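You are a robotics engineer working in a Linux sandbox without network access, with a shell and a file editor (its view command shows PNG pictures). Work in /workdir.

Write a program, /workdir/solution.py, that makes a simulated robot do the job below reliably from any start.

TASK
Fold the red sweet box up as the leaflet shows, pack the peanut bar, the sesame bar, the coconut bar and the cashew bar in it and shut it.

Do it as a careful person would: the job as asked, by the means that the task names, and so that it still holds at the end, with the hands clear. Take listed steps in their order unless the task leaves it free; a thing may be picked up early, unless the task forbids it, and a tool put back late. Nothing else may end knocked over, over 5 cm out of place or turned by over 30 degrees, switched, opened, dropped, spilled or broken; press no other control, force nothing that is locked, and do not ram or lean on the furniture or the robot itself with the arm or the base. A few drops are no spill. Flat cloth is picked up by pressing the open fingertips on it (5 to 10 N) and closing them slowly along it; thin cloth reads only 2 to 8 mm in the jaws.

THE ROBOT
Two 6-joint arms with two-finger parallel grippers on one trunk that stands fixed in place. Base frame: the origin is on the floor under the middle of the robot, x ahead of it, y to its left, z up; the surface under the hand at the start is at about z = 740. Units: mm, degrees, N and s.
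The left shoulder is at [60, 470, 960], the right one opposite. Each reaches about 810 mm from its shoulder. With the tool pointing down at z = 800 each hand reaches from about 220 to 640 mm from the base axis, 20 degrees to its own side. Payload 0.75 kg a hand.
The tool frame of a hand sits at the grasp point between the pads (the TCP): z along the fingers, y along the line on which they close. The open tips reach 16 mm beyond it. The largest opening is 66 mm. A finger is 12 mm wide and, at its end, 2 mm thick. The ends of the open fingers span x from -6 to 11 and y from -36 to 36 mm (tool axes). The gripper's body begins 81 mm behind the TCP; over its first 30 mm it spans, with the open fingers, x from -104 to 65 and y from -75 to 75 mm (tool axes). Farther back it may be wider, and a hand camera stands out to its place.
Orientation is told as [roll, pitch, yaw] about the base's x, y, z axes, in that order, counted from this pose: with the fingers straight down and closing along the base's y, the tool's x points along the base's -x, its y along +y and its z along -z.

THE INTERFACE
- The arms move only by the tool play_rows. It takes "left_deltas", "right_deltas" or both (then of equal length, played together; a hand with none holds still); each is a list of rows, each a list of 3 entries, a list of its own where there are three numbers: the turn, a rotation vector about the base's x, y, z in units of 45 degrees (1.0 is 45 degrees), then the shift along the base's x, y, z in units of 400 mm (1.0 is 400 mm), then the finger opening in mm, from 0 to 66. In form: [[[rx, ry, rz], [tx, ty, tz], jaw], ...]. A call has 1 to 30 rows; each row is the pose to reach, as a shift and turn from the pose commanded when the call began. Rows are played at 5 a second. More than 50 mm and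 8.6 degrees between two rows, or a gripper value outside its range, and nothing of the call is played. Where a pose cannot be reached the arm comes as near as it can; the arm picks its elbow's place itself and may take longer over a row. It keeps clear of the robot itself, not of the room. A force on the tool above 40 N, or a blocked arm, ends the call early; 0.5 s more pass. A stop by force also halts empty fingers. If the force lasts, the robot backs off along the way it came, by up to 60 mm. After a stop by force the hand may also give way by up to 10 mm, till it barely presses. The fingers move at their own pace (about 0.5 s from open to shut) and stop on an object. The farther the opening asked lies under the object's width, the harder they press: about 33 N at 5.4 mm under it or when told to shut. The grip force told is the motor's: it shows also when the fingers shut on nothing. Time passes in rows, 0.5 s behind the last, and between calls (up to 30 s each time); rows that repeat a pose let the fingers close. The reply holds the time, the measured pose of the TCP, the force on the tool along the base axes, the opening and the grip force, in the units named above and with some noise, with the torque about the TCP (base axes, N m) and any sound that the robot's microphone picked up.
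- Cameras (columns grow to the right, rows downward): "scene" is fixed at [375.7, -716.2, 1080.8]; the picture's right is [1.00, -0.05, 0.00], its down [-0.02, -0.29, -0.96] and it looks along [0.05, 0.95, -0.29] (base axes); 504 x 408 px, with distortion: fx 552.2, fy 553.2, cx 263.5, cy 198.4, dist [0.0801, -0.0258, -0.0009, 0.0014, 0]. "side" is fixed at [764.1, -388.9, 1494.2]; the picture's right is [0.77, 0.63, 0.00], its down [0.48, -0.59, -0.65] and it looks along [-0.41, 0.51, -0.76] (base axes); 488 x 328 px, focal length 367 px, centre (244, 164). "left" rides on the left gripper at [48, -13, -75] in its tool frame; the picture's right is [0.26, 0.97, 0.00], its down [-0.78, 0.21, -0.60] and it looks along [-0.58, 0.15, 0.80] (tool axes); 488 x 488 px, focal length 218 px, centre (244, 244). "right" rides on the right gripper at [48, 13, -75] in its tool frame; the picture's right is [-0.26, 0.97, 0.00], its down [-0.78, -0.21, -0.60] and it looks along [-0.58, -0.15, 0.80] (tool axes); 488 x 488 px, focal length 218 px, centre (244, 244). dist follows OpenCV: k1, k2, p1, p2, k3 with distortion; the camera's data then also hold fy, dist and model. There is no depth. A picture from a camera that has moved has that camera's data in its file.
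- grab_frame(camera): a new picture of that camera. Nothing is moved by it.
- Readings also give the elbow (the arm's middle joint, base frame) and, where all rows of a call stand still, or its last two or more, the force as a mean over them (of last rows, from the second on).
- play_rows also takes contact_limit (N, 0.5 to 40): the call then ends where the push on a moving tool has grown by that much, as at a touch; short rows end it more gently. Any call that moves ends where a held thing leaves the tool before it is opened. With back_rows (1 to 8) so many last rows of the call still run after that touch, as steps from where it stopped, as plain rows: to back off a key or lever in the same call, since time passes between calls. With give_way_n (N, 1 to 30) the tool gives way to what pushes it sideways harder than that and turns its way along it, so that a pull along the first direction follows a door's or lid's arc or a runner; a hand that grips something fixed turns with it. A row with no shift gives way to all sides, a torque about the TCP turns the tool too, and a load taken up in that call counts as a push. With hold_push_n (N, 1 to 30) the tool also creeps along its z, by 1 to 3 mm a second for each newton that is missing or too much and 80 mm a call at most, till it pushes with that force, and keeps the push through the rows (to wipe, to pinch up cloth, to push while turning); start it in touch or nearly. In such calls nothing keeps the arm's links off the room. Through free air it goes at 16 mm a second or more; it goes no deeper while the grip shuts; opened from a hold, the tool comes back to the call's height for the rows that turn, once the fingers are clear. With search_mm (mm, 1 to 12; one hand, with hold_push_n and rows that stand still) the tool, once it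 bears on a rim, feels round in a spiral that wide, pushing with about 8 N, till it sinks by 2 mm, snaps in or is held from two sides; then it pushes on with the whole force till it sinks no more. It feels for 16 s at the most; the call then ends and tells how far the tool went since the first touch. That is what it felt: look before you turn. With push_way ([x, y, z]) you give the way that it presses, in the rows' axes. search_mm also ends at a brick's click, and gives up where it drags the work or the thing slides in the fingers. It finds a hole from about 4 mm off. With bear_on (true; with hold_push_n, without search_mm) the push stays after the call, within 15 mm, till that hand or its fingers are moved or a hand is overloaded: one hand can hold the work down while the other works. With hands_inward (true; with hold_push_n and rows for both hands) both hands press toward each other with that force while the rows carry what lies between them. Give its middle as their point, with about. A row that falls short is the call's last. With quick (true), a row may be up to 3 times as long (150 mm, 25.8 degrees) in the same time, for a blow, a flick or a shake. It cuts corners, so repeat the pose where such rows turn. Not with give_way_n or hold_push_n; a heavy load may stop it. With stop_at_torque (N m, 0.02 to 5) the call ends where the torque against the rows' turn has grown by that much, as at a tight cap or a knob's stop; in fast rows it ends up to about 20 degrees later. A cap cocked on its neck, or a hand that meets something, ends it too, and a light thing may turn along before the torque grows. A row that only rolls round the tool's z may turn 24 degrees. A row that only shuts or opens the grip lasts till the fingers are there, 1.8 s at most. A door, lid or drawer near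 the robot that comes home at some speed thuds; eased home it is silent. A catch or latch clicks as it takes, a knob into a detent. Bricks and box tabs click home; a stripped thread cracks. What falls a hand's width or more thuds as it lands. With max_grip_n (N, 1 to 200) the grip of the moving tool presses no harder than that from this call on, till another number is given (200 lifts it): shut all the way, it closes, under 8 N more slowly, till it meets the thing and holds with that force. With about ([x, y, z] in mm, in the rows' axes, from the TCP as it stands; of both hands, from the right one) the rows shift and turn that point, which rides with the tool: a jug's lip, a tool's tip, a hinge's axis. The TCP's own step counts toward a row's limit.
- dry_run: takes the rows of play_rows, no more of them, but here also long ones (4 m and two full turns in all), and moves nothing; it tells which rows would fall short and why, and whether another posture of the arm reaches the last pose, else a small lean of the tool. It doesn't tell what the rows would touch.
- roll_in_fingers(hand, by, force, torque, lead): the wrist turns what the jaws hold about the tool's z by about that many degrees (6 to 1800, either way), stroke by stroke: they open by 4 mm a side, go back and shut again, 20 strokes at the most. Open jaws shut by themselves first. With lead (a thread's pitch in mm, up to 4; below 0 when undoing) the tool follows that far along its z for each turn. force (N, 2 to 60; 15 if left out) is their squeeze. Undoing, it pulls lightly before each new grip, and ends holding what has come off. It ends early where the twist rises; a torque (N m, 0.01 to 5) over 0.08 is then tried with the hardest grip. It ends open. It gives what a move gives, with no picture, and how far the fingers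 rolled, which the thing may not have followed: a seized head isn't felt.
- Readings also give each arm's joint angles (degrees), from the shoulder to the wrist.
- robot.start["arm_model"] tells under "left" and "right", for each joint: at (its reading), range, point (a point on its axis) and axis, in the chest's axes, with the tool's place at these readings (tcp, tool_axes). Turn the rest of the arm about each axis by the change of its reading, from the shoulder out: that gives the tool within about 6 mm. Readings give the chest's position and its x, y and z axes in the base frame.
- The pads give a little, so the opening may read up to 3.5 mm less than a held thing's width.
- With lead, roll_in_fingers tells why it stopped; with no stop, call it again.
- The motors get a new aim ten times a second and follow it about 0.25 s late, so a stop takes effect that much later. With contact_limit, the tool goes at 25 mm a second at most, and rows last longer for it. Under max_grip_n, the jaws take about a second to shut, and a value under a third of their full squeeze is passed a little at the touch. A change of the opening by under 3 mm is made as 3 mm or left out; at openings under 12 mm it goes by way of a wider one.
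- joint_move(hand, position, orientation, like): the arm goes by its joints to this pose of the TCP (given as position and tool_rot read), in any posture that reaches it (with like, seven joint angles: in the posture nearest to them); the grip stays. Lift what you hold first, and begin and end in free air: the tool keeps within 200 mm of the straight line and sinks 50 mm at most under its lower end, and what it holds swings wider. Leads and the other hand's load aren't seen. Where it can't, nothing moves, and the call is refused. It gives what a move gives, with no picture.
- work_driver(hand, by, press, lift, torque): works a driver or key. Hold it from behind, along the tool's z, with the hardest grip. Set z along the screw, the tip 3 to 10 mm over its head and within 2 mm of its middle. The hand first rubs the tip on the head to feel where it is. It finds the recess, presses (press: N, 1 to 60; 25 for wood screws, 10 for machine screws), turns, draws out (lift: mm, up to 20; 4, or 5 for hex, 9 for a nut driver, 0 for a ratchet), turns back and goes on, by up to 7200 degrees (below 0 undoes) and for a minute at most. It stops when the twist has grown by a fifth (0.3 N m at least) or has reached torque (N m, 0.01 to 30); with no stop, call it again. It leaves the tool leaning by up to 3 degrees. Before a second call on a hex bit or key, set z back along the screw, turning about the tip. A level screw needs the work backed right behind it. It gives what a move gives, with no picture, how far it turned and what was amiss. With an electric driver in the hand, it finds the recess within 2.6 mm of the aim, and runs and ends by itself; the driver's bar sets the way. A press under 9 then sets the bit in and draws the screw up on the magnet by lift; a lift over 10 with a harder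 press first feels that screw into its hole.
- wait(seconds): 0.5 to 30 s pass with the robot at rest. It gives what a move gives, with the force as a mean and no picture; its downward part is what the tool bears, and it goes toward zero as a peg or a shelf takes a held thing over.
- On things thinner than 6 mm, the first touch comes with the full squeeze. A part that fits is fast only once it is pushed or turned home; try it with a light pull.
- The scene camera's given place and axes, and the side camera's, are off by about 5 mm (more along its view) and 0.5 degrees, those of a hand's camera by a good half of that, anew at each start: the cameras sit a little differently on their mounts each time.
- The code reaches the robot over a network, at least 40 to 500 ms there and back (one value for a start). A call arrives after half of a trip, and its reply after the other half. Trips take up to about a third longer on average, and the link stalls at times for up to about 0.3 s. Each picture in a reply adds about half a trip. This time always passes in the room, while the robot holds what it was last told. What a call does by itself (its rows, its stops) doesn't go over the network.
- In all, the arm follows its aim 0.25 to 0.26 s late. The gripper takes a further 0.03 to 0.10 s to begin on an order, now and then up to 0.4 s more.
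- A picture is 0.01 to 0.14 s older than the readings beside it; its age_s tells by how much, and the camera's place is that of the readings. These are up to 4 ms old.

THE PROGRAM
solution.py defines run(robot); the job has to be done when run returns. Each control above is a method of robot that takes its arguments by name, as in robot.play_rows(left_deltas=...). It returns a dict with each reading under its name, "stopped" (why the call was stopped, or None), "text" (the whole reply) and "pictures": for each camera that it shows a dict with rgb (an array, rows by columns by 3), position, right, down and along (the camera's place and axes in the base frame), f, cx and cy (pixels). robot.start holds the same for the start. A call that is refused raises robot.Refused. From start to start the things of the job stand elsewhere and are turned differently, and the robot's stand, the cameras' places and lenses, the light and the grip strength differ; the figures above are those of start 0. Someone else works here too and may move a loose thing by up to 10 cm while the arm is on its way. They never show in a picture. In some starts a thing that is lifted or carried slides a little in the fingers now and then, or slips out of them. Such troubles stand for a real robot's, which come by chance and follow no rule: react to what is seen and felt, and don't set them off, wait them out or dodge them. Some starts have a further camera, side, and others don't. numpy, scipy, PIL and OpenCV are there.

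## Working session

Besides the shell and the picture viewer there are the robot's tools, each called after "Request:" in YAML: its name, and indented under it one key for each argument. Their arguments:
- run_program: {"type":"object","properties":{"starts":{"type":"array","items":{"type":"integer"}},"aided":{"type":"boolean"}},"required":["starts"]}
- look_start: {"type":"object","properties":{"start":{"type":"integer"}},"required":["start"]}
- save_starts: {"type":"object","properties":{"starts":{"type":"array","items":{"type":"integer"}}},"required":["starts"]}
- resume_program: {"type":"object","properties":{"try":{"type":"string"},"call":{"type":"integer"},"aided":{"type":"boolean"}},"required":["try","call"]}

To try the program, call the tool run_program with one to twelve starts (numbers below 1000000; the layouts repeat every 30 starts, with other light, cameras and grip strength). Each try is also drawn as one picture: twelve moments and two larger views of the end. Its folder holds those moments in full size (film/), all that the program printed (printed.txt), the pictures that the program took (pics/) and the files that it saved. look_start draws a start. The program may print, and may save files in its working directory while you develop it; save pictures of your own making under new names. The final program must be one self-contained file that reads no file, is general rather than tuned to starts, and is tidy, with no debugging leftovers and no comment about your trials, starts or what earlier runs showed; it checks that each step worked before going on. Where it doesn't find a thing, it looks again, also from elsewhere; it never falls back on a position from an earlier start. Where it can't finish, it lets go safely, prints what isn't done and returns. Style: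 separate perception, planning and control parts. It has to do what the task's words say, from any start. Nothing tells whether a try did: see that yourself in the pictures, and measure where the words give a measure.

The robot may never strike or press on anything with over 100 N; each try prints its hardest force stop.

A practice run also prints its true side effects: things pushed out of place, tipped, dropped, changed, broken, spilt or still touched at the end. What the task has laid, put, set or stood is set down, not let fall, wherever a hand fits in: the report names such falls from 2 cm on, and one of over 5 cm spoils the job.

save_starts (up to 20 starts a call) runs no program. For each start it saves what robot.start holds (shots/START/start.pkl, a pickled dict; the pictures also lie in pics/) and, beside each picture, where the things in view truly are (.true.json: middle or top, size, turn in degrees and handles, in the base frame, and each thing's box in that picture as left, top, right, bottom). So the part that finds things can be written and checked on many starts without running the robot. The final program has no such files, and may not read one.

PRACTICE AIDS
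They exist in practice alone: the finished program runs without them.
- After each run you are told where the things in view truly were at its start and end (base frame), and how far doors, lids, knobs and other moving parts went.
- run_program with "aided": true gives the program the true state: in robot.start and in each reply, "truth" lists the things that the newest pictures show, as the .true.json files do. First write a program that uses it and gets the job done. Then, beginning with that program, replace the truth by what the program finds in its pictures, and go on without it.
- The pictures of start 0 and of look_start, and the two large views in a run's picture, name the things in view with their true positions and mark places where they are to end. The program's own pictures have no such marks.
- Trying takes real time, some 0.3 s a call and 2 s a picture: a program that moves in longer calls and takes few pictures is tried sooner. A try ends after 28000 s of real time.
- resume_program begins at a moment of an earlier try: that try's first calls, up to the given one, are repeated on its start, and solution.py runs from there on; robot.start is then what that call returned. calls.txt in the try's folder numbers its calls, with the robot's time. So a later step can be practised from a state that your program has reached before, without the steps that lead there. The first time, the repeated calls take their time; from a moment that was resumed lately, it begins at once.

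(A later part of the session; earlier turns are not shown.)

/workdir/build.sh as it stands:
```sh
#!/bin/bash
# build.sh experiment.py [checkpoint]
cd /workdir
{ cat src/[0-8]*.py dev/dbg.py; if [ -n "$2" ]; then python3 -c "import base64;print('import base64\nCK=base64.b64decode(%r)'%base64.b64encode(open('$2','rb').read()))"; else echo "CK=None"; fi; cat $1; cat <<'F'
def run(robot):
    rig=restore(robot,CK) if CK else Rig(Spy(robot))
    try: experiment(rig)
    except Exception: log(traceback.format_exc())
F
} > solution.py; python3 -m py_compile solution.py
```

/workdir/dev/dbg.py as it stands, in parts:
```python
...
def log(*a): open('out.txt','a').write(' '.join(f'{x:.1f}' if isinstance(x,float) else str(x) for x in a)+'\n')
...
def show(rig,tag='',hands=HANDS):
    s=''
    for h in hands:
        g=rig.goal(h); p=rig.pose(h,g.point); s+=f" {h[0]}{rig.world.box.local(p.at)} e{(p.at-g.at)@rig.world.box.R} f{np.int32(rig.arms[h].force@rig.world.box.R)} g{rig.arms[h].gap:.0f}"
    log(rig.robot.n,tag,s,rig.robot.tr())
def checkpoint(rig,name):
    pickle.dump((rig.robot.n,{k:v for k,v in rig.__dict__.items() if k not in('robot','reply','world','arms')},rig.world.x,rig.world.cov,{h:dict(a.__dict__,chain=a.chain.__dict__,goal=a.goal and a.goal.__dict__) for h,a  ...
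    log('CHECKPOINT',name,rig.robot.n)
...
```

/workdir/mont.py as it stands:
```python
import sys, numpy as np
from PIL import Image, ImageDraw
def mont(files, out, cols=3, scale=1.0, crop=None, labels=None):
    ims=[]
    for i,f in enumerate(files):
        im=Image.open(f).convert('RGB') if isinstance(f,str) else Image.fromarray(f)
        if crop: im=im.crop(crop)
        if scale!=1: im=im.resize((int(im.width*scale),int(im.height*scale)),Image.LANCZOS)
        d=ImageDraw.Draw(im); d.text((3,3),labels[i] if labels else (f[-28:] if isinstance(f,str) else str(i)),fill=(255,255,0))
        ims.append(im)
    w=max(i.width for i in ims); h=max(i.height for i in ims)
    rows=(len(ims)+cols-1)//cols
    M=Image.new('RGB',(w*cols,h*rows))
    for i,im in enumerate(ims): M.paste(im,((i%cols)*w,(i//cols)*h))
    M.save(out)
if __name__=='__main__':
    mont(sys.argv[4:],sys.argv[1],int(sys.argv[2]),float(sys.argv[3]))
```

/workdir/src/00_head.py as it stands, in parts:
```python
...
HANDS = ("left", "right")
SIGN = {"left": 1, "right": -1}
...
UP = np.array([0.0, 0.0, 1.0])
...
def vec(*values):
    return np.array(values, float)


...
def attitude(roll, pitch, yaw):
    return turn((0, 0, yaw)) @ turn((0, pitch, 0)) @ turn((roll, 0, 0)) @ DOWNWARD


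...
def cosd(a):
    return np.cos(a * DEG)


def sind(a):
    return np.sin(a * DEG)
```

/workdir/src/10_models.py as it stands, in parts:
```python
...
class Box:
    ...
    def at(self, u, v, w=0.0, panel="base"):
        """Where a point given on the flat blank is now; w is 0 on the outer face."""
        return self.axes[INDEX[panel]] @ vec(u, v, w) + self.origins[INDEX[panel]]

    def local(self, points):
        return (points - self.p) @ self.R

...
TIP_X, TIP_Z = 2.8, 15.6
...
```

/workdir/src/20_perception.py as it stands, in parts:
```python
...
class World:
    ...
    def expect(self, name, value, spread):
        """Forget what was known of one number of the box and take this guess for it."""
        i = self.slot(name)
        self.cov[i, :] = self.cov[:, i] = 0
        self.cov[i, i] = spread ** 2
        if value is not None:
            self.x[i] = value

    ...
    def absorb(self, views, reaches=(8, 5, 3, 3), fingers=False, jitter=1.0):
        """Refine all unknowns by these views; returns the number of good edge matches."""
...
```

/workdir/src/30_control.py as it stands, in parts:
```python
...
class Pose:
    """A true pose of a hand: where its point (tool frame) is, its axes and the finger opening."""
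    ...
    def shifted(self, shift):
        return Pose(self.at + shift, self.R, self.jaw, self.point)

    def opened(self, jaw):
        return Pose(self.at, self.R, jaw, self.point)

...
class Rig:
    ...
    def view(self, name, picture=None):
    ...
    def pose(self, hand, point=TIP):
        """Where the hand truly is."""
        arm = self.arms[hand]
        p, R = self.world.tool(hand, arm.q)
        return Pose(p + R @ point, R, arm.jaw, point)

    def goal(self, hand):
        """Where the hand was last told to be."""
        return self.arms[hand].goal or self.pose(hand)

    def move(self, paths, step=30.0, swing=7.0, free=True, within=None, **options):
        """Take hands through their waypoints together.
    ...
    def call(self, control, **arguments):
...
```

```bash
cd /workdir && cat src/30_control.py dev/dbg.py dev/x1.py dev/x2.py dev/util.py
```

```text
# ======================================================================= control

class Pose:
    """A true pose of a hand: where its point (tool frame) is, its axes and the finger opening."""

    def __init__(self, at, R, jaw=0.0, point=TIP):
        self.at, self.R, self.jaw, self.point = np.array(at, float), R, float(jaw), point

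    @property
    def tcp(self):
        return self.at - self.R @ self.point

    def shifted(self, shift):
        return Pose(self.at + shift, self.R, self.jaw, self.point)

    def opened(self, jaw):
        return Pose(self.at, self.R, jaw, self.point)

    def toward(self, other, share):
        start = self.tcp + self.R @ other.point
        return Pose(start + (other.at - start) * share, turn(turn_of(other.R @ self.R.T) * share) @ self.R,
                    self.jaw + (other.jaw - self.jaw) * share, other.point)


class Arm:
    """What is known of one arm: its readings, its command, and how the joints trail that command."""

    FRICTION = vec(0.17, 0.73, 0.42, 0.22, 0.27, 0.2)

    def __init__(self, hand, chain, reply):
        self.hand, self.chain = hand, chain
        self.read(reply)
        self.jaw = min(66.0, self.gap)
        self.trail = np.c_[np.zeros(6), self.FRICTION]
        self.trail_cov = np.tile(np.diag([0.3, 0.05]) ** 2, (6, 1, 1))
        self.trail[:, 0] = self.sag()
        self.lean = np.zeros(6)
        self.resync()

    def read(self, reply):
        hand = self.hand
        if hand + "_position" in reply:
            rough = np.array(reply[hand + "_joint angles"])[[0, 1, 3, 4, 5, 6]]
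            pose = vec(*reply[hand + "_position"]), attitude(*reply[hand + "_tool_rot"])
            self.q = self.chain.solve(*pose, rough)[0]
            self.gap, self.grip = reply[hand + "_finger_gap"], reply[hand + "_gripper_force"]
            self.force = vec(*reply[hand + "_force"])

    def sag(self):
        p, R = self.chain.pose(self.q)
        return self.chain.solve(p + 6 * UP, R, self.q)[0] - self.q

    def resync(self):
        """The command is unknown after a call that ended early: start anew from the readings."""
        self.command = self.chain.pose(self.q + self.trail[:, 0])
        self.trail_cov[:, 0, 0] += 0.5 ** 2
        self.goal = None

    def learn(self, wanted, travelled):
        """Correct each joint's sag and friction by how far it ended from the wanted angle."""
        for j in range(6):
            self.trail_cov[j, 0, 0] += 0.03 ** 2 + (0.002 * min(travelled, 150)) ** 2
            h = vec(1, self.lean[j])
            gain = self.trail_cov[j] @ h / (h @ self.trail_cov[j] @ h + 0.07 ** 2)
            self.trail[j] += gain * (wanted[j] - self.q[j])
            self.trail_cov[j] -= np.outer(gain, h @ self.trail_cov[j])
        self.trail[:, 1] = np.clip(self.trail[:, 1], 0.5 * self.FRICTION, 1.5 * self.FRICTION)


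class Rig:
    """Moves the hands through true poses and takes pictures."""

    def __init__(self, robot):
        start = robot.start
        self.robot, self.reply = robot, start
        chains = {h: Chain(start["arm_model"][h], start["chest position"], start["chest axes"]) for h in HANDS}
        self.world = World(chains)
        self.arms = {h: Arm(h, chains[h], start) for h in HANDS}
        self.cameras = list(start["pictures"])
        self.sounds = []

    def view(self, name, picture=None):
        view = View(name, picture or self.robot.grab_frame(camera=name)["pictures"][name])
        if name in HANDS:
            arm, (offset, axes) = self.arms[name], camera_mount(name)
            R = view.told_R @ axes.T
            view.q, view.gap = arm.chain.solve(view.told_eye - R @ offset, R, arm.q)[0], arm.gap
        self.world.place(view)
        return view

    def pose(self, hand, point=TIP):
        """Where the hand truly is."""
        arm = self.arms[hand]
        p, R = self.world.tool(hand, arm.q)
        return Pose(p + R @ point, R, arm.jaw, point)

    def goal(self, hand):
        """Where the hand was last told to be."""
        return self.arms[hand].goal or self.pose(hand)

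    def move(self, paths, step=30.0, swing=7.0, free=True, within=None, **options):
        """Take hands through their waypoints together.

        free: the hands end touching nothing; within: then mend the last pose till it is that near (mm).
        """
        paths = {h: [w] if isinstance(w, Pose) else list(w) for h, w in paths.items()}
        done = self._play(self._interpolate(paths, step, swing), free, options)
        for _ in range(3 if within and done else 0):
            off = {h: w[-1] for h, w in paths.items()
                   if np.linalg.norm(self.pose(h, w[-1].point).at - w[-1].at) > within}
            if not off:
                break
            for hand in off:
                self.arms[hand].goal = None
            self._play({h: [w] for h, w in off.items()}, True, options)
        return done

    def _interpolate(self, paths, step, swing):
        now, rows = {h: self.goal(h) for h in paths}, {h: [] for h in paths}
        for k in range(max(map(len, paths.values()))):
            then = {h: w[min(k, len(w) - 1)] for h, w in paths.items()}
            n = max(max(np.linalg.norm(then[h].tcp - now[h].tcp) / step,
                        np.linalg.norm(turn_of(then[h].R @ now[h].R.T)) / swing) for h in paths)
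            n = max(1, int(np.ceil(n - 0.05)))
            for h in paths:
                rows[h] += [now[h].toward(then[h], (i + 1) / n) for i in range(n)]
            now = then
        return rows

    def _commands(self, hand, poses, free):
        """Commanded poses that lead the joints by their friction; also the last wanted readings."""
        arm, commands = self.arms[hand], []
        q = arm.q if arm.goal is None else self.world.joints(hand, arm.goal.tcp, arm.goal.R, arm.q)[0]
        anchor = q.copy()
        for pose in poses:
            q, miss = self.world.joints(hand, pose.tcp, pose.R, q)
            if miss > 3:
                raise Trouble(f"the {hand} hand cannot reach {np.round(pose.at)}")
            moved = np.abs(q - anchor) > 0.04
            arm.lean[moved], anchor[moved] = np.sign(q - anchor)[moved], q[moved]
            commands.append((*arm.chain.pose(q + arm.trail[:, 0] + arm.trail[:, 1] * arm.lean), pose.jaw))
        if free:
            commands += [commands[-1]] * 2 + [(*arm.chain.pose(q + arm.trail[:, 0]), poses[-1].jaw)]
        return commands, q

    def _play(self, rows, free, options):
        commands, wanted, before = {}, {}, {h: self.pose(h).at for h in rows}
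        for hand, poses in rows.items():
            if self.arms[hand].goal is None:
                self.arms[hand].lean[:] = 0
            commands[hand], wanted[hand] = self._commands(hand, poses, free)
        while any(commands.values()):
            deltas = {}
            for hand, chunk in commands.items():
                arm = self.arms[hand]
                p0, R0 = arm.command
                deltas[hand + "_deltas"] = [[(turn_of(R @ R0.T) / 45).tolist(), ((p - p0) / 400).tolist(), jaw]
                                            for p, R, jaw in chunk[:30]]
                *arm.command, arm.jaw = chunk[:30][-1]
                commands[hand] = chunk[30:]
            if not self.call(self.robot.play_rows, **deltas, **options):
                for hand in rows:
                    self.arms[hand].resync()
                return False
        for hand, poses in rows.items():
            arm = self.arms[hand]
            arm.goal = poses[-1]
            if free:
                arm.learn(wanted[hand], np.linalg.norm(self.pose(hand).at - before[hand]))
        return True

    def call(self, control, **arguments):
        self.reply = control(**arguments)
        for arm in self.arms.values():
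            arm.read(self.reply)
        self.sounds += [line for line in self.reply["text"].split("\n") if "sound" in line or "heard" in line]
        return not self.reply["stopped"] and "out of reach" not in self.reply["text"]


import pickle,time,traceback
np.set_printoptions(precision=1,suppress=True,linewidth=220)
def log(*a): open('out.txt','a').write(' '.join(f'{x:.1f}' if isinstance(x,float) else str(x) for x in a)+'\n')
SHORT={'front wall':'front','wall top':'top','inner wall':'inner','back wall':'back','lid flap':'flap','left lid wing':'left wing','right lid wing':'right wing'}
class Spy:
    """wraps robot: counts calls, keeps truth, logs odd lines"""
    def __init__(s,robot,n=0): s.r=robot; s.start=robot.start; s.Refused=robot.Refused; s.n=n; s.T={}; s.fresh=set(); s.note(robot.start); s.views=[]
    def note(s,r):
        s.fresh=set()
        for t in r.get('truth') or []:
            n=t['name'].replace('red sweet box','').strip(); n=SHORT.get(n,n) or 'box'; s.T[n]=t; s.fresh.add(n)
    def __getattr__(s,k):
        def f(**a):
            r=getattr(s.r,k)(**a); s.n+=1; s.note(r)
            ex=[l for l in r['text'].split('\n') if not l.startswith(('time_s','left_','right_','chest','left joints allow','right joints allow','taken','stops so far'))]
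            if ex or r['stopped']: log('  !call',s.n,'stopped',r['stopped'],ex)
            return r
        return f
    def tr(s,only=None):
        t=' '.join(f"{''.join(w[0] for w in n.split()) if ' ' in n else n}:{s.T[n]['now']:.0f}" for n in PANELS if n in s.fresh and abs(s.T[n].get('now',0))>0.5 and (only is None or n in only))
        if 'box' in s.fresh: b=s.T['box']; t+=f" box{np.int32(b['centre'])} y{wrap(b['yaw']+90):.0f}"+(f" TILT{b['tilt']}" if b['tilt'] else '')
        return t
def show(rig,tag='',hands=HANDS):
    s=''
    for h in hands:
        g=rig.goal(h); p=rig.pose(h,g.point); s+=f" {h[0]}{rig.world.box.local(p.at)} e{(p.at-g.at)@rig.world.box.R} f{np.int32(rig.arms[h].force@rig.world.box.R)} g{rig.arms[h].gap:.0f}"
    log(rig.robot.n,tag,s,rig.robot.tr())
def checkpoint(rig,name):
    pickle.dump((rig.robot.n,{k:v for k,v in rig.__dict__.items() if k not in('robot','reply','world','arms')},rig.world.x,rig.world.cov,{h:dict(a.__dict__,chain=a.chain.__dict__,goal=a.goal and a.goal.__dict__) for h,a in rig.arms.items()}),open(name+'.ck','wb'))
    log('CHECKPOINT',name,rig.robot.n)
def restore(robot,data):
    n,d,x,cov,arms=pickle.loads(data); rig=Rig.__new__(Rig); rig.__dict__.update(d); rig.robot=Spy(robot,n); rig.reply=robot.start; rig.arms={}
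    for h,a in arms.items():
        A=Arm.__new__(Arm); A.__dict__.update(a); A.chain=Chain.__new__(Chain); A.chain.__dict__.update(a['chain']); A.goal=a['goal'] and Pose(**a['goal']); rig.arms[h]=A
    rig.world=World({h:a.chain for h,a in rig.arms.items()}); rig.world.x=x; rig.world.cov=cov
    return rig
_view=Rig.view
def _logged_view(rig,name,picture=None):
    v=_view(rig,name,picture); r=rig.robot
    pickle.dump(dict(name=name,pic=dict(rgb=v.rgb,position=v.told_eye,right=v.told_R[:,0],down=v.told_R[:,1],along=v.told_R[:,2],f=v.focal[0],fy=v.focal[1],cx=v.centre[0]+.5,cy=v.centre[1]+.5,dist=v.dist),q=v.q,gap=v.gap,x=rig.world.x,cov=rig.world.cov,T={n:r.T[n] for n in r.fresh},n=r.n,qs={h:(a.q,a.gap) for h,a in rig.arms.items()},chains={h:a.chain.__dict__ for h,a in rig.arms.items()}),open('views.pkl','ab'))
    return v
Rig.view=_logged_view
def calibrate(rig):
    W=rig.world; vs=[rig.view(n,p) for n,p in rig.robot.start['pictures'].items()]
    x,y,yaw=find_blank(vs)
    for n,val,sp in (('x',x,15),('y',y,15),('yaw',yaw,4)): W.expect(n,val,sp)
    W.absorb([v for v in vs if v.name not in HANDS],(10,6,3))
    W.absorb([v for v in vs if v.name in HANDS],(24,16,10,6,3,3),fingers=True)
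    c=W.box.p
    for (dx,dy,z),(r,p,y) in (((-20,150,870),(40,0,0)),((-30,130,830),(20,-15,-35)),((-20,150,800),(45,10,25))):
        rig.move({h:Pose((c[0]+dx,c[1]+s*dy,z),attitude(-s*r,p,s*y),66) for h,s in SIGN.items()})
        log('cal',W.absorb([rig.view(h) for h in HANDS],(12,8,5,3,3),fingers=True),W.box.state[:6]); show(rig)
def experiment(rig):
    calibrate(rig); W=rig.world; B=W.box
    hold=Pose(B.at(0,30,3),B.R@attitude(-35,0,0),0)
    rig.move({'left':hold.shifted(15*UP)},within=1); show(rig,'above')
    rig.move({'left':hold.shifted(-4*UP)},step=5,free=False); show(rig,'hold')
    checkpoint(rig,'held')
    pad=vec(TIP_X,-33,TIP_Z)
    for tilt,push in ((10,3),(25,3),(60,3),(10,6),(35,6)):
        R=B.R@attitude(tilt,0,0); low=0.3+2*sind(tilt)
        P=lambda r,a,w=0: Pose(B.at(0,-101.5-r*cosd(a),low+r*sind(a)+w),R,66,pad)
        rig.move({'right':[P(50,0,40),P(47,0,6)]},within=1)
        W.expect('x',None,3);W.expect('y',None,3);W.expect('yaw',None,1); W.absorb([rig.view('right')]); B=W.box
        rig.move({'right':P(45,0)},step=3,within=0.6); show(rig,f'-- tilt {tilt} push {push}',['right'])
        rig.move({'right':P(41.2-push,0)},step=2,free=False); show(rig,'push',['right'])
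        for a in (5,10,20,35):
            rig.move({'right':P(41.2-push,a)},step=1.5,free=False); show(rig,a,['right'])
        if rig.robot.T['right side']['now']>10: break
    for a in (50,70,90,110,130):
        rig.move({'right':P(33,a)},step=3,free=False); show(rig,a,['right'])
    rig.view('right')
    rig.move({'right':[P(33,a) for a in (110,90,70,50)]+[P(70,30)]},step=5); show(rig,'back',['right'])
    rig.view('right'); rig.call(rig.robot.wait,seconds=10); show(rig,'later',['right'])
def experiment(rig):
    W=rig.world; B=W.box
    def pad(j): return vec(TIP_X,-j/2,TIP_Z)
    for tilt,push,step,byjaw in ((8,4,25,1),(8,4,8,1),(20,4,25,1),(8,7,25,1),(30,4,25,0),(8,5,25,0)):
        R=B.R@attitude(tilt,0,0); low=1.0+2.4*sind(tilt)
        P=lambda r,a,w=0,j=66,pj=66: Pose(B.at(0,-101.5-r*cosd(a),low+r*sind(a)+w),R,j,pad(pj))
        rig.move({'right':[P(55,0,40),P(50,0,6)]},within=1)
        W.expect('x',None,3);W.expect('y',None,3);W.expect('yaw',None,1); W.absorb([rig.view('right')]); B=W.box
        rig.move({'right':P(42.5,0)},step=3,within=0.6); show(rig,f'-- tilt {tilt} push {push} step {step} jaw {byjaw}',['right'])
        if byjaw:
            j=66-2*(push+1.3)
            rig.call(rig.robot.play_rows,right_deltas=[[[0,0,0],[0,0,0],j]]); rig.arms['right'].jaw=j; rig.arms['right'].goal=rig.goal('right').opened(j); show(rig,'closed',['right']); rig.view('right')
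            rig.move({'right':[P(41.2-push,a,0,j,j) for a in ((20,45) if step>20 else (10,20,30,40))]},step=step,free=False)
        else:
            rig.move({'right':[P(41.2-push,a) for a in (0,20,45)]},step=step,free=False)
        show(rig,'lifted',['right'])
        if rig.robot.T['right side']['now']>10: break
    else: return
    checkpoint(rig,'lifted')
    for a in (60,75,90,110,130):
        rig.move({'right':P(33,a)},step=5,free=False); show(rig,a,['right'])
    rig.view('right')
    rig.move({'right':[P(33,a) for a in (110,90,70,50)]+[P(70,30)]},step=5); show(rig,'back',['right'])
    rig.view('right'); rig.call(rig.robot.wait,seconds=10); show(rig,'later',['right'])
import sys,pickle,glob,json,time,os
sys.path.insert(0,'/workdir')
from mont import mont
for _f in sorted(glob.glob('/workdir/src/[0-8]*.py')): exec(compile(open(_f).read(),_f,'exec'))
np.set_printoptions(precision=2,suppress=True,linewidth=220)
K6=[0,1,3,4,5,6]
def draw(box,v,scale=1,gamma=0.8):
    im=cv2.resize((255*(v.rgb/255.)**gamma).astype(np.uint8),None,fx=scale,fy=scale).copy(); k=RIM[:,0].astype(int)
    n=box.axes[k][:,:,2]; P=np.einsum('nij,nj->ni',box.axes[k][:,:,:2],RIM[:,1:3])+box.origins[k]; P=P+n*CARD*(((v.eye-P)*n).sum(1)>0)[:,None]
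    vis=(box.first_hit(v.eye,P-v.eye)[1]>1-2/np.linalg.norm(P-v.eye,axis=1))&((P-v.eye)@v.R[:,2]>20)
    for p in (v.project(P[vis])+.5)*scale-.5: cv2.circle(im,(int(round(p[0])),int(round(p[1]))),max(0,int(scale)-1),(0,255,255),-1)
    return im
def start_views(s):
    d=pickle.load(open(f'/workdir/shots/{s}/start.pkl','rb'))
    ch={h:Chain(d['arm_model'][h],d['chest position'],d['chest axes']) for h in HANDS}
    vs=[View(n,p) for n,p in d['pictures'].items()]
    for v in vs:
        if v.name in HANDS:
            o,a=camera_mount(v.name); R=v.told_R@a.T; v.q=ch[v.name].solve(v.told_eye-R@o,R,ch[v.name].at)[0]; v.gap=66
    T={}
    for f in glob.glob(f'/workdir/shots/{s}/pics/*.true.json'):
        for t in json.load(open(f))['things']: T[t['name']]=t
    return d,ch,vs,T
def load_views(d):
    out=[]
    with open(d+'/views.pkl','rb') as f:
        while True:
            try: out.append(pickle.load(f))
            except EOFError: return out
def revive(r):
    ch={}
    for h,c in r['chains'].items(): ch[h]=Chain.__new__(Chain); ch[h].__dict__.update(c)
    W=World(ch); W.x=r['x'].copy(); W.cov=r['cov'].copy(); v=View(r['name'],r['pic']); v.q=r['q']; v.gap=r['gap']; W.place(v); return W,v
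def last_run(): return sorted(glob.glob('/workdir/runs/*'))[-1]
```

```bash
cd /workdir && cat runs/007_start2/out.txt | cut -c1-200; echo; cat runs/008_start2/out.txt | cut -c1-200; ls runs/008_start2 runs/008_start2/pics; cat runs/008_start2/calls.txt | head -20
```

```text
cal 550 [376.6 -22.3 740.    0.   -0.   -1.5]
3   l[-27.4 143.7 129.7] e[-5.3 -5.4 -0.3] f[ 0  0 -2] g66 r[ -17.7 -143.1  131.9] e[-3.5  7.8  1.9] f[ 2  0 -1] g66  box[380 -21 741] y-1
cal 499 [376.3 -22.2 740.    0.   -0.   -1.5]
6   l[-29.3 126.7  90.9] e[ 2.  -2.   0.9] f[-2  1 -2] g66 r[ -23.8 -130.6   88.9] e[ 0.7  0.6 -1.1] f[-2 -1 -1] g66  box[380 -21 741] y-1
cal 432 [376.4 -22.4 740.    0.   -0.   -1.5]
9   l[-23.1 145.6  62.8] e[-1.3 -3.6  2.8] f[ 0  0 -2] g66 r[ -15.4 -147.1   62. ] e[-1.2  3.6  2. ] f[ 1  2 -2] g66  box[380 -21 741] y-1
13 above  l[ 0.3 29.9 16.7] e[ 0.3 -0.1 -1.3] f[ 1  0 -1] g0 r[ -15.  -147.2   62.4] e[-0.9  3.5  2.4] f[ 1  1 -1] g66  box[380 -21 741] y-1
14 hold  l[ 2.3 27.6  4.3] e[ 2.3 -2.4  5.3] f[-7  9 12] g0 r[ -15.  -147.2   62.4] e[-0.9  3.5  2.4] f[ 0  0 -1] g66  box[381 -24 741] y-1
CHECKPOINT held 14
21 -- tilt 10 push 3  r[   1.5 -146.7    1.1] e[ 1.5 -0.2  0.4] f[-2 -1  1] g66  box[382 -25 741] y-1
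22 push  r[   1.5 -146.6    1.2] e[ 1.5 -6.9  0.5] f[-10 -11   9] g66  box[382 -25 741] y-1
23 5  r[  -0.1 -142.8    1.7] e[-0.1 -3.3 -2.3] f[ 1  0 -6] g66  box[382 -25 741] y-1
24 10  r[  -0.  -142.9    2.8] e[-0.  -3.8 -4.5] f[ 0 -1 -8] g66 rs:1 box[382 -25 741] y-1
25 20  r[  -1.5 -137.    11.5] e[-1.5  0.4 -2.3] f[ 0  0 -7] g66 rs:1 box[382 -25 741] y-1
26 35  r[  -2.4 -133.4   19.8] e[-2.4 -0.6 -2.8] f[ 0  0 -8] g66 rs:1 box[382 -25 741] y-1
34 -- tilt 25 push 3  r[  -0.2 -146.4    1.8] e[-0.2  0.1  0.7] f[-3 -2  0] g66 rs:1 box[383 -25 741] y-1
35 push  r[   1.  -145.1    1.8] e[ 1.  -5.4  0.6] f[-13 -13  13] g66 rs:1 box[383 -25 741] y-1
36 5  r[   1.8 -142.7    2.5] e[ 1.8 -3.1 -1.9] f[ 2  0 -5] g66 rs:2 box[383 -25 741] y-1
37 10  r[   2.  -142.7    2.9] e[ 2.  -3.5 -4.8] f[  4   0 -10] g66 rs:2 box[383 -25 741] y-1
38 20  r[  -0.1 -138.    12.6] e[-0.1 -0.6 -1.6] f[ 0  0 -7] g66 rs:1 box[383 -25 741] y-1
39 35  r[  -0.6 -134.6   20.5] e[-0.6 -1.8 -2.6] f[ 0  0 -8] g66 rs:1 box[383 -25 741] y-1
48 -- tilt 60 push 3  r[   4.3 -144.     9.6] e[4.3 2.5 7.5] f[-8 -3 27] g66 rs:1 box[383 -26 741] y-1
  !call 49 stopped stopped in row 3 (right hand): the force on the tool passed its limit at 40 N (the readings are from after the stop); the commanded pose is now the measured one ['stops so far: 1, t
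49 push  r[   5.2 -127.4   39.1] e[0. 0. 0.] f[0 1 2] g66 rs:1 box[383 -26 741] y-1
  !call 50 stopped None ['stops so far: 1, the hardest at 40 N']
50 5  r[   6.6 -142.8   10.1] e[ 6.6 -3.3  4.7] f[-4 -6 17] g66 rs:1 box[383 -26 741] y-1
  !call 51 stopped None ['stops so far: 1, the hardest at 40 N']
51 10  r[   0.8 -140.     9.5] e[ 0.8 -0.9  0.8] f[ 6  2 -8] g66 rs:1 box[383 -26 741] y-1
  !call 52 stopped None ['stops so far: 1, the hardest at 40 N']
52 20  r[  -1.8 -138.3   12.9] e[-1.8 -0.9 -2.2] f[  5   1 -10] g66 rs:1 box[383 -26 741] y-1
  !call 53 stopped None ['stops so far: 1, the hardest at 40 N']
53 35  r[  -0.6 -133.5   21. ] e[-0.6 -0.7 -3. ] f[ 0  0 -7] g66 rs:1 box[383 -26 741] y-1
  !call 54 stopped None ['stops so far: 1, the hardest at 40 N']
  !call 55 stopped None ['stops so far: 1, the hardest at 40 N']
  !call 56 stopped None ['stops so far: 1, the hardest at 40 N']
  !call 57 stopped None ['stops so far: 1, the hardest at 40 N']
  !call 59 stopped None ['stops so far: 1, the hardest at 40 N']
  !call 60 stopped None ['stops so far: 1, the hardest at 40 N']
  !call 61 stopped None ['stops so far: 1, the hardest at 40 N']
61 -- tilt 10 push 6  r[  -0.2 -146.5    1.2] e[-0.2  0.   0.5] f[3 2 0] g66 rs:1 box[383 -26 742] y-1
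  !call 62 stopped None ['stops so far: 1, the hardest at 40 N']
62 push  r[  -0.1 -146.     1. ] e[-0.1 -9.3  0.4] f[-13 -16  15] g66 rs:1 box[383 -26 742] y-1
  !call 63 stopped None ['stops so far: 1, the hardest at 40 N']
63 5  r[   1.2 -139.8    2.9] e[ 1.2 -3.2 -0.8] f[ 0 -1 -8] g66 rs:1 box[384 -23 742] y-1
  !call 64 stopped None ['stops so far: 1, the hardest at 40 N']
64 10  r[   1.4 -137.     5.9] e[ 1.4 -0.9 -0.9] f[ 0  0 -8] g66 rs:1 box[384 -21 742] y-2
  !call 65 stopped None ['stops so far: 1, the hardest at 40 N']
65 20  r[   1.8 -134.1   12.8] e[1.8 0.5 0.1] f[ 3  3 -7] g66 rs:1 box[384 -21 742] y-2
  !call 66 stopped None ['stops so far: 1, the hardest at 40 N']
66 35  r[   1.4 -130.7   19.2] e[ 1.4 -0.3 -1.7] f[ 0  0 -6] g66 rs:1 box[384 -21 742] y-2
  !call 67 stopped None ['stops so far: 1, the hardest at 40 N']
  !call 68 stopped None ['stops so far: 1, the hardest at 40 N']
  !call 69 stopped None ['stops so far: 1, the hardest at 40 N']
  !call 70 stopped None ['stops so far: 1, the hardest at 40 N']
  !call 72 stopped None ['stops so far: 1, the hardest at 40 N']
  !call 73 stopped None ['stops so far: 1, the hardest at 40 N']
  !call 74 stopped None ['stops so far: 1, the hardest at 40 N']
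  !call 75 stopped None ['stops so far: 1, the hardest at 40 N']
75 -- tilt 35 push 6  r[   0.2 -145.6    1.9] e[0.2 0.9 0.5] f[0 0 2] g65 rs:1 box[384 -21 742] y-2
  !call 76 stopped None ['stops so far: 1, the hardest at 40 N']
76 push  r[   1.1 -144.     2.1] e[ 1.1 -7.3  0.7] f[-15 -16  19] g66 rs:1 box[384 -21 742] y-2
  !call 77 stopped None ['stops so far: 1, the hardest at 40 N']
77 5  r[  -2.3 -135.     4. ] e[-2.3  1.6 -0.5] f[ 1  0 -7] g66 rs:1 box[384 -14 742] y-2
  !call 78 stopped None ['stops so far: 1, the hardest at 40 N']
78 10  r[  -1.8 -135.3    6.3] e[-1.8  0.9 -1.3] f[ 0  0 -7] g66 rs:1 box[384 -14 742] y-2
  !call 79 stopped None ['stops so far: 1, the hardest at 40 N']
79 20  r[  -0.2 -134.3   12.5] e[-0.2  0.3 -1. ] f[ 0  0 -7] g66 rs:1 box[384 -14 742] y-2
  !call 80 stopped None ['stops so far: 1, the hardest at 40 N']
80 35  r[  -0.2 -129.8   20.8] e[-0.2  0.6 -0.8] f[ 0  0 -8] g66 rs:1 box[384 -14 742] y-2
  !call 81 stopped None ['stops so far: 1, the hardest at 40 N']
81 50  r[   0.2 -122.6   25.9] e[ 0.2  0.1 -0.8] f[ 1  1 -6] g66 rs:1 box[384 -14 742] y-2
  !call 82 stopped None ['stops so far: 1, the hardest at 40 N']
82 70  r[   0.1 -111.5   31.5] e[ 0.1  1.3 -1. ] f[ 0  0 -3] g66 rs:1 box[384 -14 742] y-2
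  !call 83 stopped None ['stops so far: 1, the hardest at 40 N']
83 90  r[   0.2 -102.9   29.4] e[ 0.2 -1.4 -5.1] f[-6 -5  3] g66 rs:1 box[384 -14 742] y-2
  !call 84 stopped None ['stops so far: 1, the hardest at 40 N']
84 110  r[ -0.7 -90.8  28.5] e[-0.7 -0.6 -3.9] f[-5 -6  3] g66 rs:1 box[384 -14 742] y-2
  !call 85 stopped None ['stops so far: 1, the hardest at 40 N']
85 130  r[ -0.7 -81.4  20.7] e[-0.7 -1.1 -6.1] f[-5 -5  4] g66 rs:1 box[384 -14 742] y-2
  !call 87 stopped None ['stops so far: 1, the hardest at 40 N']
87 back  r[   0.  -162.3   36.3] e[ 0.  -0.2 -0.1] f[0 0 0] g66 rs:1 box[384 -14 742] y-2
  !call 89 stopped None ['stops so far: 1, the hardest at 40 N']
89 later  r[   0.6 -162.    36.7] e[0.6 0.2 0.3] f[0 0 0] g66 rs:1 box[384 -14 742] y-2

20 -- tilt 8 push 4 step 25 jaw 1  r[  -0.  -144.5    1.5] e[-0.  -0.5  0.2] f[0 0 0] g66  box[382 -25 741] y-1
21 closed  r[   1.9 -147.3    1.6] e[ 1.9 -3.3  0.3] f[-3 -4  0] g55  box[383 -24 741] y-1
23 lifted  r[  -1.  -129.4   27.4] e[-1.  -1.6 -0.2] f[ 0  1 -8] g55  box[383 -24 741] y-1
30 -- tilt 8 push 4 step 8 jaw 1  r[  -0.1 -143.5    1.3] e[-0.1  0.5 -0. ] f[2 3 0] g66  box[383 -25 741] y-1
31 closed  r[   1.1 -146.7    0.6] e[ 1.1 -2.7 -0.7] f[2 0 0] g56  box[384 -24 741] y-1
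33 lifted  r[  -1.2 -130.9   22.5] e[-1.2 -0.9 -2.7] f[ 1  0 -7] g56 rs:1 box[384 -24 741] y-1
42 -- tilt 20 push 4 step 25 jaw 1  r[  -0.8 -144.4    1.9] e[-0.8 -0.4  0. ] f[-4 -3 -1] g66 rs:1 box[384 -24 741] y-1
43 closed  r[   0.9 -147.     1.5] e[ 0.9 -3.  -0.3] f[-3 -2  0] g55 rs:2 box[384 -24 741] y-1
45 lifted  r[  -1.3 -127.2   25.5] e[-1.3  0.7 -2.6] f[ 0  0 -8] g55 rs:1 box[384 -24 741] y-1
54 -- tilt 8 push 7 step 25 jaw 1  r[   0.4 -143.8    1.5] e[0.4 0.2 0.2] f[-5 -4  0] g66 rs:1 box[384 -24 741] y-1
55 closed  r[   3.8 -148.6    1.2] e[ 3.8 -4.6 -0.1] f[-3 -4  0] g49 rs:2 box[386 -22 741] y0
57 lifted  r[  -1.2 -125.4   24.1] e[-1.2  0.3 -1.4] f[ 0  0 -7] g49 rs:1 box[386 -23 741] y0
66 -- tilt 30 push 4 step 25 jaw 0  r[  -0.1 -143.8    1.9] e[-0.1  0.2 -0.3] f[ 3  1 -1] g65 rs:1 box[386 -23 741] y0
67 lifted  r[  -0.3 -130.8   27.3] e[-0.3 -3.  -1.2] f[ 0  0 -7] g66 rs:1 box[386 -23 741] y0
75 -- tilt 8 push 5 step 25 jaw 0  r[   0.2 -143.8    1.6] e[0.2 0.2 0.2] f[1 0 0] g66 rs:1 box[386 -23 741] y0
76 lifted  r[  -0.3 -126.6   24.6] e[-0.3  0.5 -2.3] f[ 0  1 -7] g66 rs:1 box[386 -23 741] y0
runs/008_start2:
calls.txt
film
film.png
out.txt
pics
printed.txt
solution.py
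views.pkl

runs/008_start2/pics:
023_right.json
023_right.png
027_right.json
027_right.png
032_right.json
032_right.png
040_right.json
040_right.png
047_right.json
047_right.png
055_right.json
055_right.png
062_right.json
062_right.png
070_right.json
070_right.png
077_right.json
077_right.png
090_right.json
090_right.png
1 3.4 s play_rows
2 3.6 s grab_frame
3 4.0 s grab_frame
4 6.8 s play_rows
5 7.0 s grab_frame
6 7.4 s grab_frame
7 11.0 s play_rows
8 11.2 s grab_frame
9 11.6 s grab_frame
10 14.1 s play_rows
11 15.7 s play_rows
12 17.2 s play_rows
13 18.8 s play_rows
14 20.3 s play_rows
15 23.4 s play_rows
16 25.0 s play_rows
17 26.6 s play_rows
18 26.8 s grab_frame
19 28.9 s play_rows
20 30.4 s play_rows
```

View /workdir/start0/pics/000_side.png

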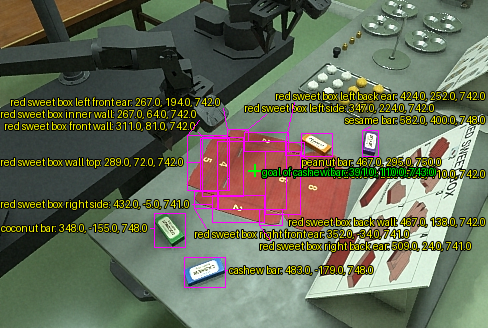

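View /workdir/start0/pics/000_scene.png

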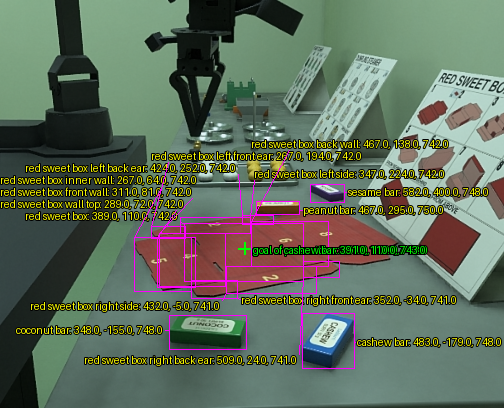

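```bash
cd /workdir && sed -i "s/{s.T\[n\]\['now'\]:.0f}/{s.T[n]['now']:.1f}/" dev/dbg.py && cat > dev/x3.py <<'E'
def experiment(rig):
    W=rig.world; B=W.box
    def pad(j): return vec(TIP_X,-j/2,TIP_Z)
    rig.move({'left':rig.goal('left').shifted(-6*UP)},step=3,free=False); show(rig,'hold')
    def jaw(j):
        rig.call(rig.robot.play_rows,right_deltas=[[[0,0,0],[0,0,0],j]]); rig.arms['right'].jaw=j; rig.arms['right'].goal=rig.goal('right').opened(j)
    for tilt,steps in ((30,(58,52,46,40,34,28)),(30,(26,)),(20,(54,42,30,18)),(40,(26,))):
        R=B.R@attitude(tilt,0,0); low=0.5+2.4*sind(tilt)
        P=lambda r,a,w=0,j=66,pj=66: Pose(B.at(0,-101.5-r*cosd(a),low+r*sind(a)+w),R,j,pad(pj))
        rig.move({'right':[P(55,0,40),P(50,0,6)]},within=1)
        W.expect('x',None,3);W.expect('y',None,3);W.expect('yaw',None,1); W.absorb([rig.view('right')]); B=W.box
        rig.move({'right':P(44,0)},step=3,within=0.6); show(rig,f'-- tilt {tilt}',['right'])
        rig.move({'right':P(39,0)},step=3,free=False); show(rig,f'pushed',['right'])
        for j in steps:
            jaw(j); show(rig,f'jaw {j}'); log('     finger',B.local(rig.pose('right',pad(rig.arms['right'].gap)).at))
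            if j in (46,26,30): rig.view('right')
        if rig.robot.T['right side']['now']>6: break
    else: return
    checkpoint(rig,'lifted')
    j=steps[-1]
    for a in (30,45,60,75,90):
        rig.move({'right':P(35,a,0,j,j)},step=5,free=False); show(rig,a,['right'])
    rig.view('right')
E
./build.sh dev/x3.py runs/007_start2/held.ck
```

```text
(no output)
```

Request:
resume_program:
  try: "runs/007_start2"
  call: 14
  aided: true

```text
start 2: the program ran to its end; ended at 98 s after 57 calls; force stops 0; side effects: sweet box is still touched; picture: runs/009_start2/film.png
truly, at the start (base frame, mm): red sweet box middle [380.0, -21.0, 741.0], turned -91.0 degrees; peanut bar middle [338.0, 253.0, 748.0], turned -105.0 degrees; red sweet box inside top [381.0, -21.0, 743.0], turned -91.0 degrees; sesame bar middle [489.0, 209.0, 748.0], turned 85.0 degrees; coconut bar middle [281.0, -263.0, 748.0], turned 62.0 degrees; cashew bar middle [376.0, -287.0, 748.0], turned 52.0 degrees; red sweet box right side middle [377.0, -144.0, 741.0], turned to 0.0 degrees (shut 90.0, open 0.0); red sweet box right back ear middle [459.0, -145.0, 741.0], turned to 0.0 degrees (shut 90.0, open 0.0); red sweet box right front ear middle [292.0, -141.0, 741.0], turned to -0.0 degrees (shut 90.0, open 0.0); red sweet box back wall middle [463.0, -24.0, 741.0], turned to -0.0 degrees (shut 90.0, open 0.0); red sweet box right lid wing middle [541.0, -138.0, 741.0], turned to 0.0 degrees (shut 90.0, open 0.0); red sweet box front wall middle [296.0, -19.0, 741.0], turned to -0.0 degrees (shut 90.0, open 0.0); red sweet box wall top middle [273.0, -19.0, 741.0], turned to -0.0 degrees (shut 90.0, open 0.0); red sweet box inner wall middle [249.0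, -18.0, 741.0], turned to 0.0 degrees (shut 90.0, open 0.0); red sweet box lid middle [541.0, -26.0, 741.0], turned to -0.0 degrees (shut 90.0, open 0.0); red sweet box left front ear middle [298.0, 103.0, 741.0], turned to -0.0 degrees (shut 90.0, open 0.0)
truly, at the end (base frame, mm): red sweet box middle [393.0, -14.0, 741.0], turned -88.0 degrees; peanut bar middle [338.0, 253.0, 748.0], turned -105.0 degrees; red sweet box inside top [395.0, -14.0, 743.0], turned -88.0 degrees; sesame bar middle [489.0, 209.0, 748.0], turned 85.0 degrees; coconut bar middle [281.0, -263.0, 748.0], turned 62.0 degrees; cashew bar middle [376.0, -287.0, 748.0], turned 52.0 degrees; red sweet box right side middle [396.0, -136.0, 742.0], turned to 0.4 degrees (shut 90.0, open 0.0); red sweet box back wall middle [476.0, -12.0, 742.0], turned to 0.0 degrees (shut 90.0, open 0.0); red sweet box right back ear middle [479.0, -134.0, 742.0], turned to 0.0 degrees (shut 90.0, open 0.0); red sweet box right front ear middle [311.0, -138.0, 742.0], turned to 0.0 degrees (shut 90.0, open 0.0); red sweet box front wall middle [310.0, -16.0, 742.0], turned to 0.0 degrees (shut 90.0, open 0.0); red sweet box left side middle [390.0, 108.0, 742.0], turned to 0.0 degrees (shut 90.0, open 0.0); red sweet box wall top middle [286.0, -17.0, 742.0], turned to -0.0 degrees (shut 90.0, open 0.0); red sweet box left back ear middle [472.0, 110.0, 742.0], turned to 0.0 degrees (shut 90.0, open 0.0); red sweet box left front ear middle [305.0, 105.0, 742.0], turned to 0.1 degrees (shut 90.0, open 0.0); red sweet box inner wall middle [262.0, -18.0, 742.0], turned to -0.0 degrees (shut 90.0, open 0.0)
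truly, parts that move: red sweet box right side turns from 90 (shut) to 0 (open) degrees: 0 at the start, 0 to 5.2 on the way, 0.4 at the end; red sweet box right back ear turns from 90 (shut) to 0 (open) degrees: 0 at the start, 0 to 0 on the way, 0 at the end; red sweet box right front ear turns from 90 (shut) to 0 (open) degrees: -0 at the start, -0 to -0 on the way, 0 at the end; red sweet box back wall turns from 90 (shut) to 0 (open) degrees: -0 at the start, -0 to -0 on the way, 0 at the end; red sweet box right lid wing turns from 90 (shut) to 0 (open) degrees: 0 at the start, 0 to 0 on the way, 0 at the end; red sweet box front wall turns from 90 (shut) to 0 (open) degrees: -0 at the start, -0 to 0.1 on the way, 0 at the end; red sweet box wall top turns from 90 (shut) to 0 (open) degrees: -0 at the start, -0 to -0 on the way, -0 at the end; red sweet box inner wall turns from 90 (shut) to 0 (open) degrees: 0 at the start, 0 to 0 on the way, -0 at the end
```

```bash
cd /workdir && d=$(ls -d runs/*|tail -1); cat $d/out.txt | cut -c1-220; ls $d/pics
```

```text
15 hold  l[ 3.7 25.5  4. ] e[ 3.7 -4.5 11. ] f[-9 11 16] g0 r[ -14.9 -147.2   62.5] e[-0.8  3.5  2.5] f[ 0  0 -2] g66  box[383 -26 741] y-1
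24 -- tilt 30  r[   1.5 -145.3    2.2] e[1.5 0.2 0.5] f[ 1  2 -1] g66  box[384 -27 741] y-1
25 pushed  r[   1.9 -143.1    1.6] e[ 1.9 -2.6 -0.1] f[-6 -6  3] g66  box[384 -27 741] y-1
26 jaw 58  l[ 2.3 29.2  4.2] e[ 4.6 -4.  11.2] f[-6  7 14] g0 r[   3.  -145.3    0.3] e[ 3.  -4.8 -1.4] f[-5 -6  5] g59 rs:0.6 box[384 -27 741] y-1
     finger [   3.  -142.3    2. ]
27 jaw 52  l[ 2.5 29.4  4.2] e[ 4.8 -3.8 11.2] f[-6  8 14] g0 r[   4.4 -147.7   -0.2] e[ 4.4 -7.2 -1.9] f[-4 -8  2] g53 rs:0.8 box[384 -26 741] y-1
     finger [   4.4 -142.1    3. ]
28 jaw 46  l[ 2.7 29.6  4.2] e[ 5.  -3.6 11.2] f[-7  7 14] g0 r[   5.5 -149.3   -0.6] e[ 5.5 -8.8 -2.3] f[-3 -7  2] g48 rs:1.0 box[385 -26 741] y-1
     finger [   5.6 -141.3    3.9]
30 jaw 40  l[ 3.7 30.3  4.1] e[ 6.  -2.9 11.1] f[-4  7 14] g0 r[   7.1 -150.6   -0.5] e[  7.1 -10.1  -2.2] f[-3 -8  5] g41 rs:2.7 box[386 -25 741] y-1
     finger [   7.4 -139.9    5.5]
31 jaw 34  l[ 4.2 30.5  4.1] e[ 6.5 -2.7 11.1] f[-3  7 14] g0 r[   8.1 -151.9   -1.3] e[  8.1 -11.4  -3. ] f[-3 -9  4] g36 rs:3.7 box[386 -24 741] y-1
     finger [   8.4 -138.9    5.9]
32 jaw 28  l[ 5.  30.9  4.3] e[ 7.3 -2.3 11.3] f[-3  6 12] g0 r[   9.2 -153.3   -1.5] e[  9.2 -12.8  -3.2] f[-1 -8  3] g30 rs:5.2 box[387 -23 741] y0
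     finger [   9.5 -137.6    7.2]
41 -- tilt 30  r[   0.6 -145.5    1.8] e[ 0.6 -0.   0.1] f[ 1  0 -1] g66  box[387 -23 741] y-1
42 pushed  r[   0.5 -142.7    1.2] e[ 0.5 -2.2 -0.5] f[-7 -7  8] g66  box[387 -23 741] y-1
43 jaw 26  l[ 2.8 27.7  4.4] e[ 7.5 -3.2 11.4] f[-2  4 11] g0 r[  -2.2 -139.1   -0.4] e[-2.2  1.4 -2.1] f[-5 -3  4] g26  box[388 -21 741] y0
     finger [  -2.1 -121.6    9.6]
53 -- tilt 20  r[  -0.2 -145.6    1.3] e[-0.2 -0.1 -0.1] f[-4 -4  0] g66  box[388 -22 741] y0
54 pushed  r[   0.7 -142.5    1.1] e[ 0.7 -2.  -0.3] f[-8 -7  3] g66  box[388 -22 741] y0
55 jaw 54  l[ 2.5 26.2  4.4] e[ 8.1 -3.4 11.4] f[ 0  3 11] g0 r[   2.5 -146.4   -0.8] e[ 2.5 -5.9 -2.1] f[-7 -8  4] g55  box[389 -21 741] y0
     finger [   2.6 -141.3    1. ]
56 jaw 42  l[ 3.6 26.7  4.3] e[ 9.2 -2.9 11.3] f[ 0  4 11] g0 r[   5.5 -150.1   -1.4] e[ 5.5 -9.6 -2.7] f[-1 -6  3] g44 rs:1.8 box[391 -19 741] y1
     finger [   5.7 -139.5    2.4]
57 jaw 30  l[ 4.8 27.7  4.4] e[10.4 -1.9 11.4] f[-1  3 10] g0 r[   7.8 -153.5   -2.2] e[  7.8 -13.   -3.5] f[ 1 -7  2] g31 rs:3.7 box[392 -17 741] y1
     finger [   8.2 -137.2    3.5]
59 jaw 18  l[ 5.6 28.4  4.2] e[11.2 -1.2 11.2] f[-1  4 11] g0 r[   9.7 -156.2   -2.4] e[  9.7 -15.7  -3.7] f[ 0 -9  3] g20 rs:5.0 box[393 -14 741] y2
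     finger [  10.3 -134.6    5.1]
68 -- tilt 40  r[   0.6 -144.6    2.7] e[0.6 0.9 0.6] f[ 1  0 -1] g66 rs:0.7 box[393 -15 741] y2
69 pushed  r[   0.2 -142.7    1.8] e[ 0.2 -2.2 -0.2] f[-7 -6  4] g66  box[393 -15 741] y2
70 jaw 26  l[ 1.7 20.7  4.2] e[10.5 -3.2 11.2] f[ 0  2 11] g0 r[  -1.1 -140.2    1.3] e[-1.1  0.3 -0.7] f[-7 -4  3] g26  box[393 -14 741] y2
     finger [  -0.7 -124.8   14.1]
025_right.json
025_right.png
037_right.json
037_right.png
046_right.json
046_right.png
055_right.json
055_right.png
061_right.json
061_right.png
072_right.json
072_right.png
080_right.json
080_right.png
089_right.json
089_right.png
```

```bash
cd /workdir && cat > dev/x4.py <<'E'
def experiment(rig):
    W=rig.world; B=W.box
    rig.move({'left':rig.goal('left').shifted(30*UP)})
    def P(h,r,a,tilt,w=0,j=66):
        s=SIGN[h]; low=0.6+2.4*sind(min(tilt,10))
        return Pose(B.at(0,s*(101.5+r*cosd(a)),low+r*sind(a)+w),B.R@attitude(-s*tilt,0,0),j,vec(TIP_X,s*j/2,TIP_Z))
    def both(*a,**k): return {h:P(h,*a,**k) for h in HANDS}
    rig.move(both(55,0,10,40)); rig.move(both(52,0,10,8),within=1)
    W.expect('x',None,5);W.expect('y',None,5);W.expect('yaw',None,1); W.absorb([rig.view(h) for h in HANDS]); B=W.box
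    rig.move(both(44,0,10),step=3,within=0.6); show(rig,'near')
    checkpoint(rig,'near')
    rig.move(both(41.2-12,0,10),step=4,free=False); show(rig,'push')
    for w in (4,8,14):
        rig.move(both(41.2-12,0,10,w),step=2,free=False); show(rig,f'lift {w}')
    rig.view('right'); rig.view('side')
    if rig.robot.T['right side']['now']<6: return
    for a,t in ((45,15),(60,25)):
        rig.move(both(31,a,t),step=3,free=False); show(rig,f'arc {a}')
    rig.view('right'); rig.view('side')
    checkpoint(rig,'up')
    rig.move(both(70,25,25),step=5); show(rig,'released')
    rig.call(rig.robot.wait,seconds=10); show(rig,'later')
E
./build.sh dev/x4.py runs/007_start2/held.ck
```

```text
(no output)
```

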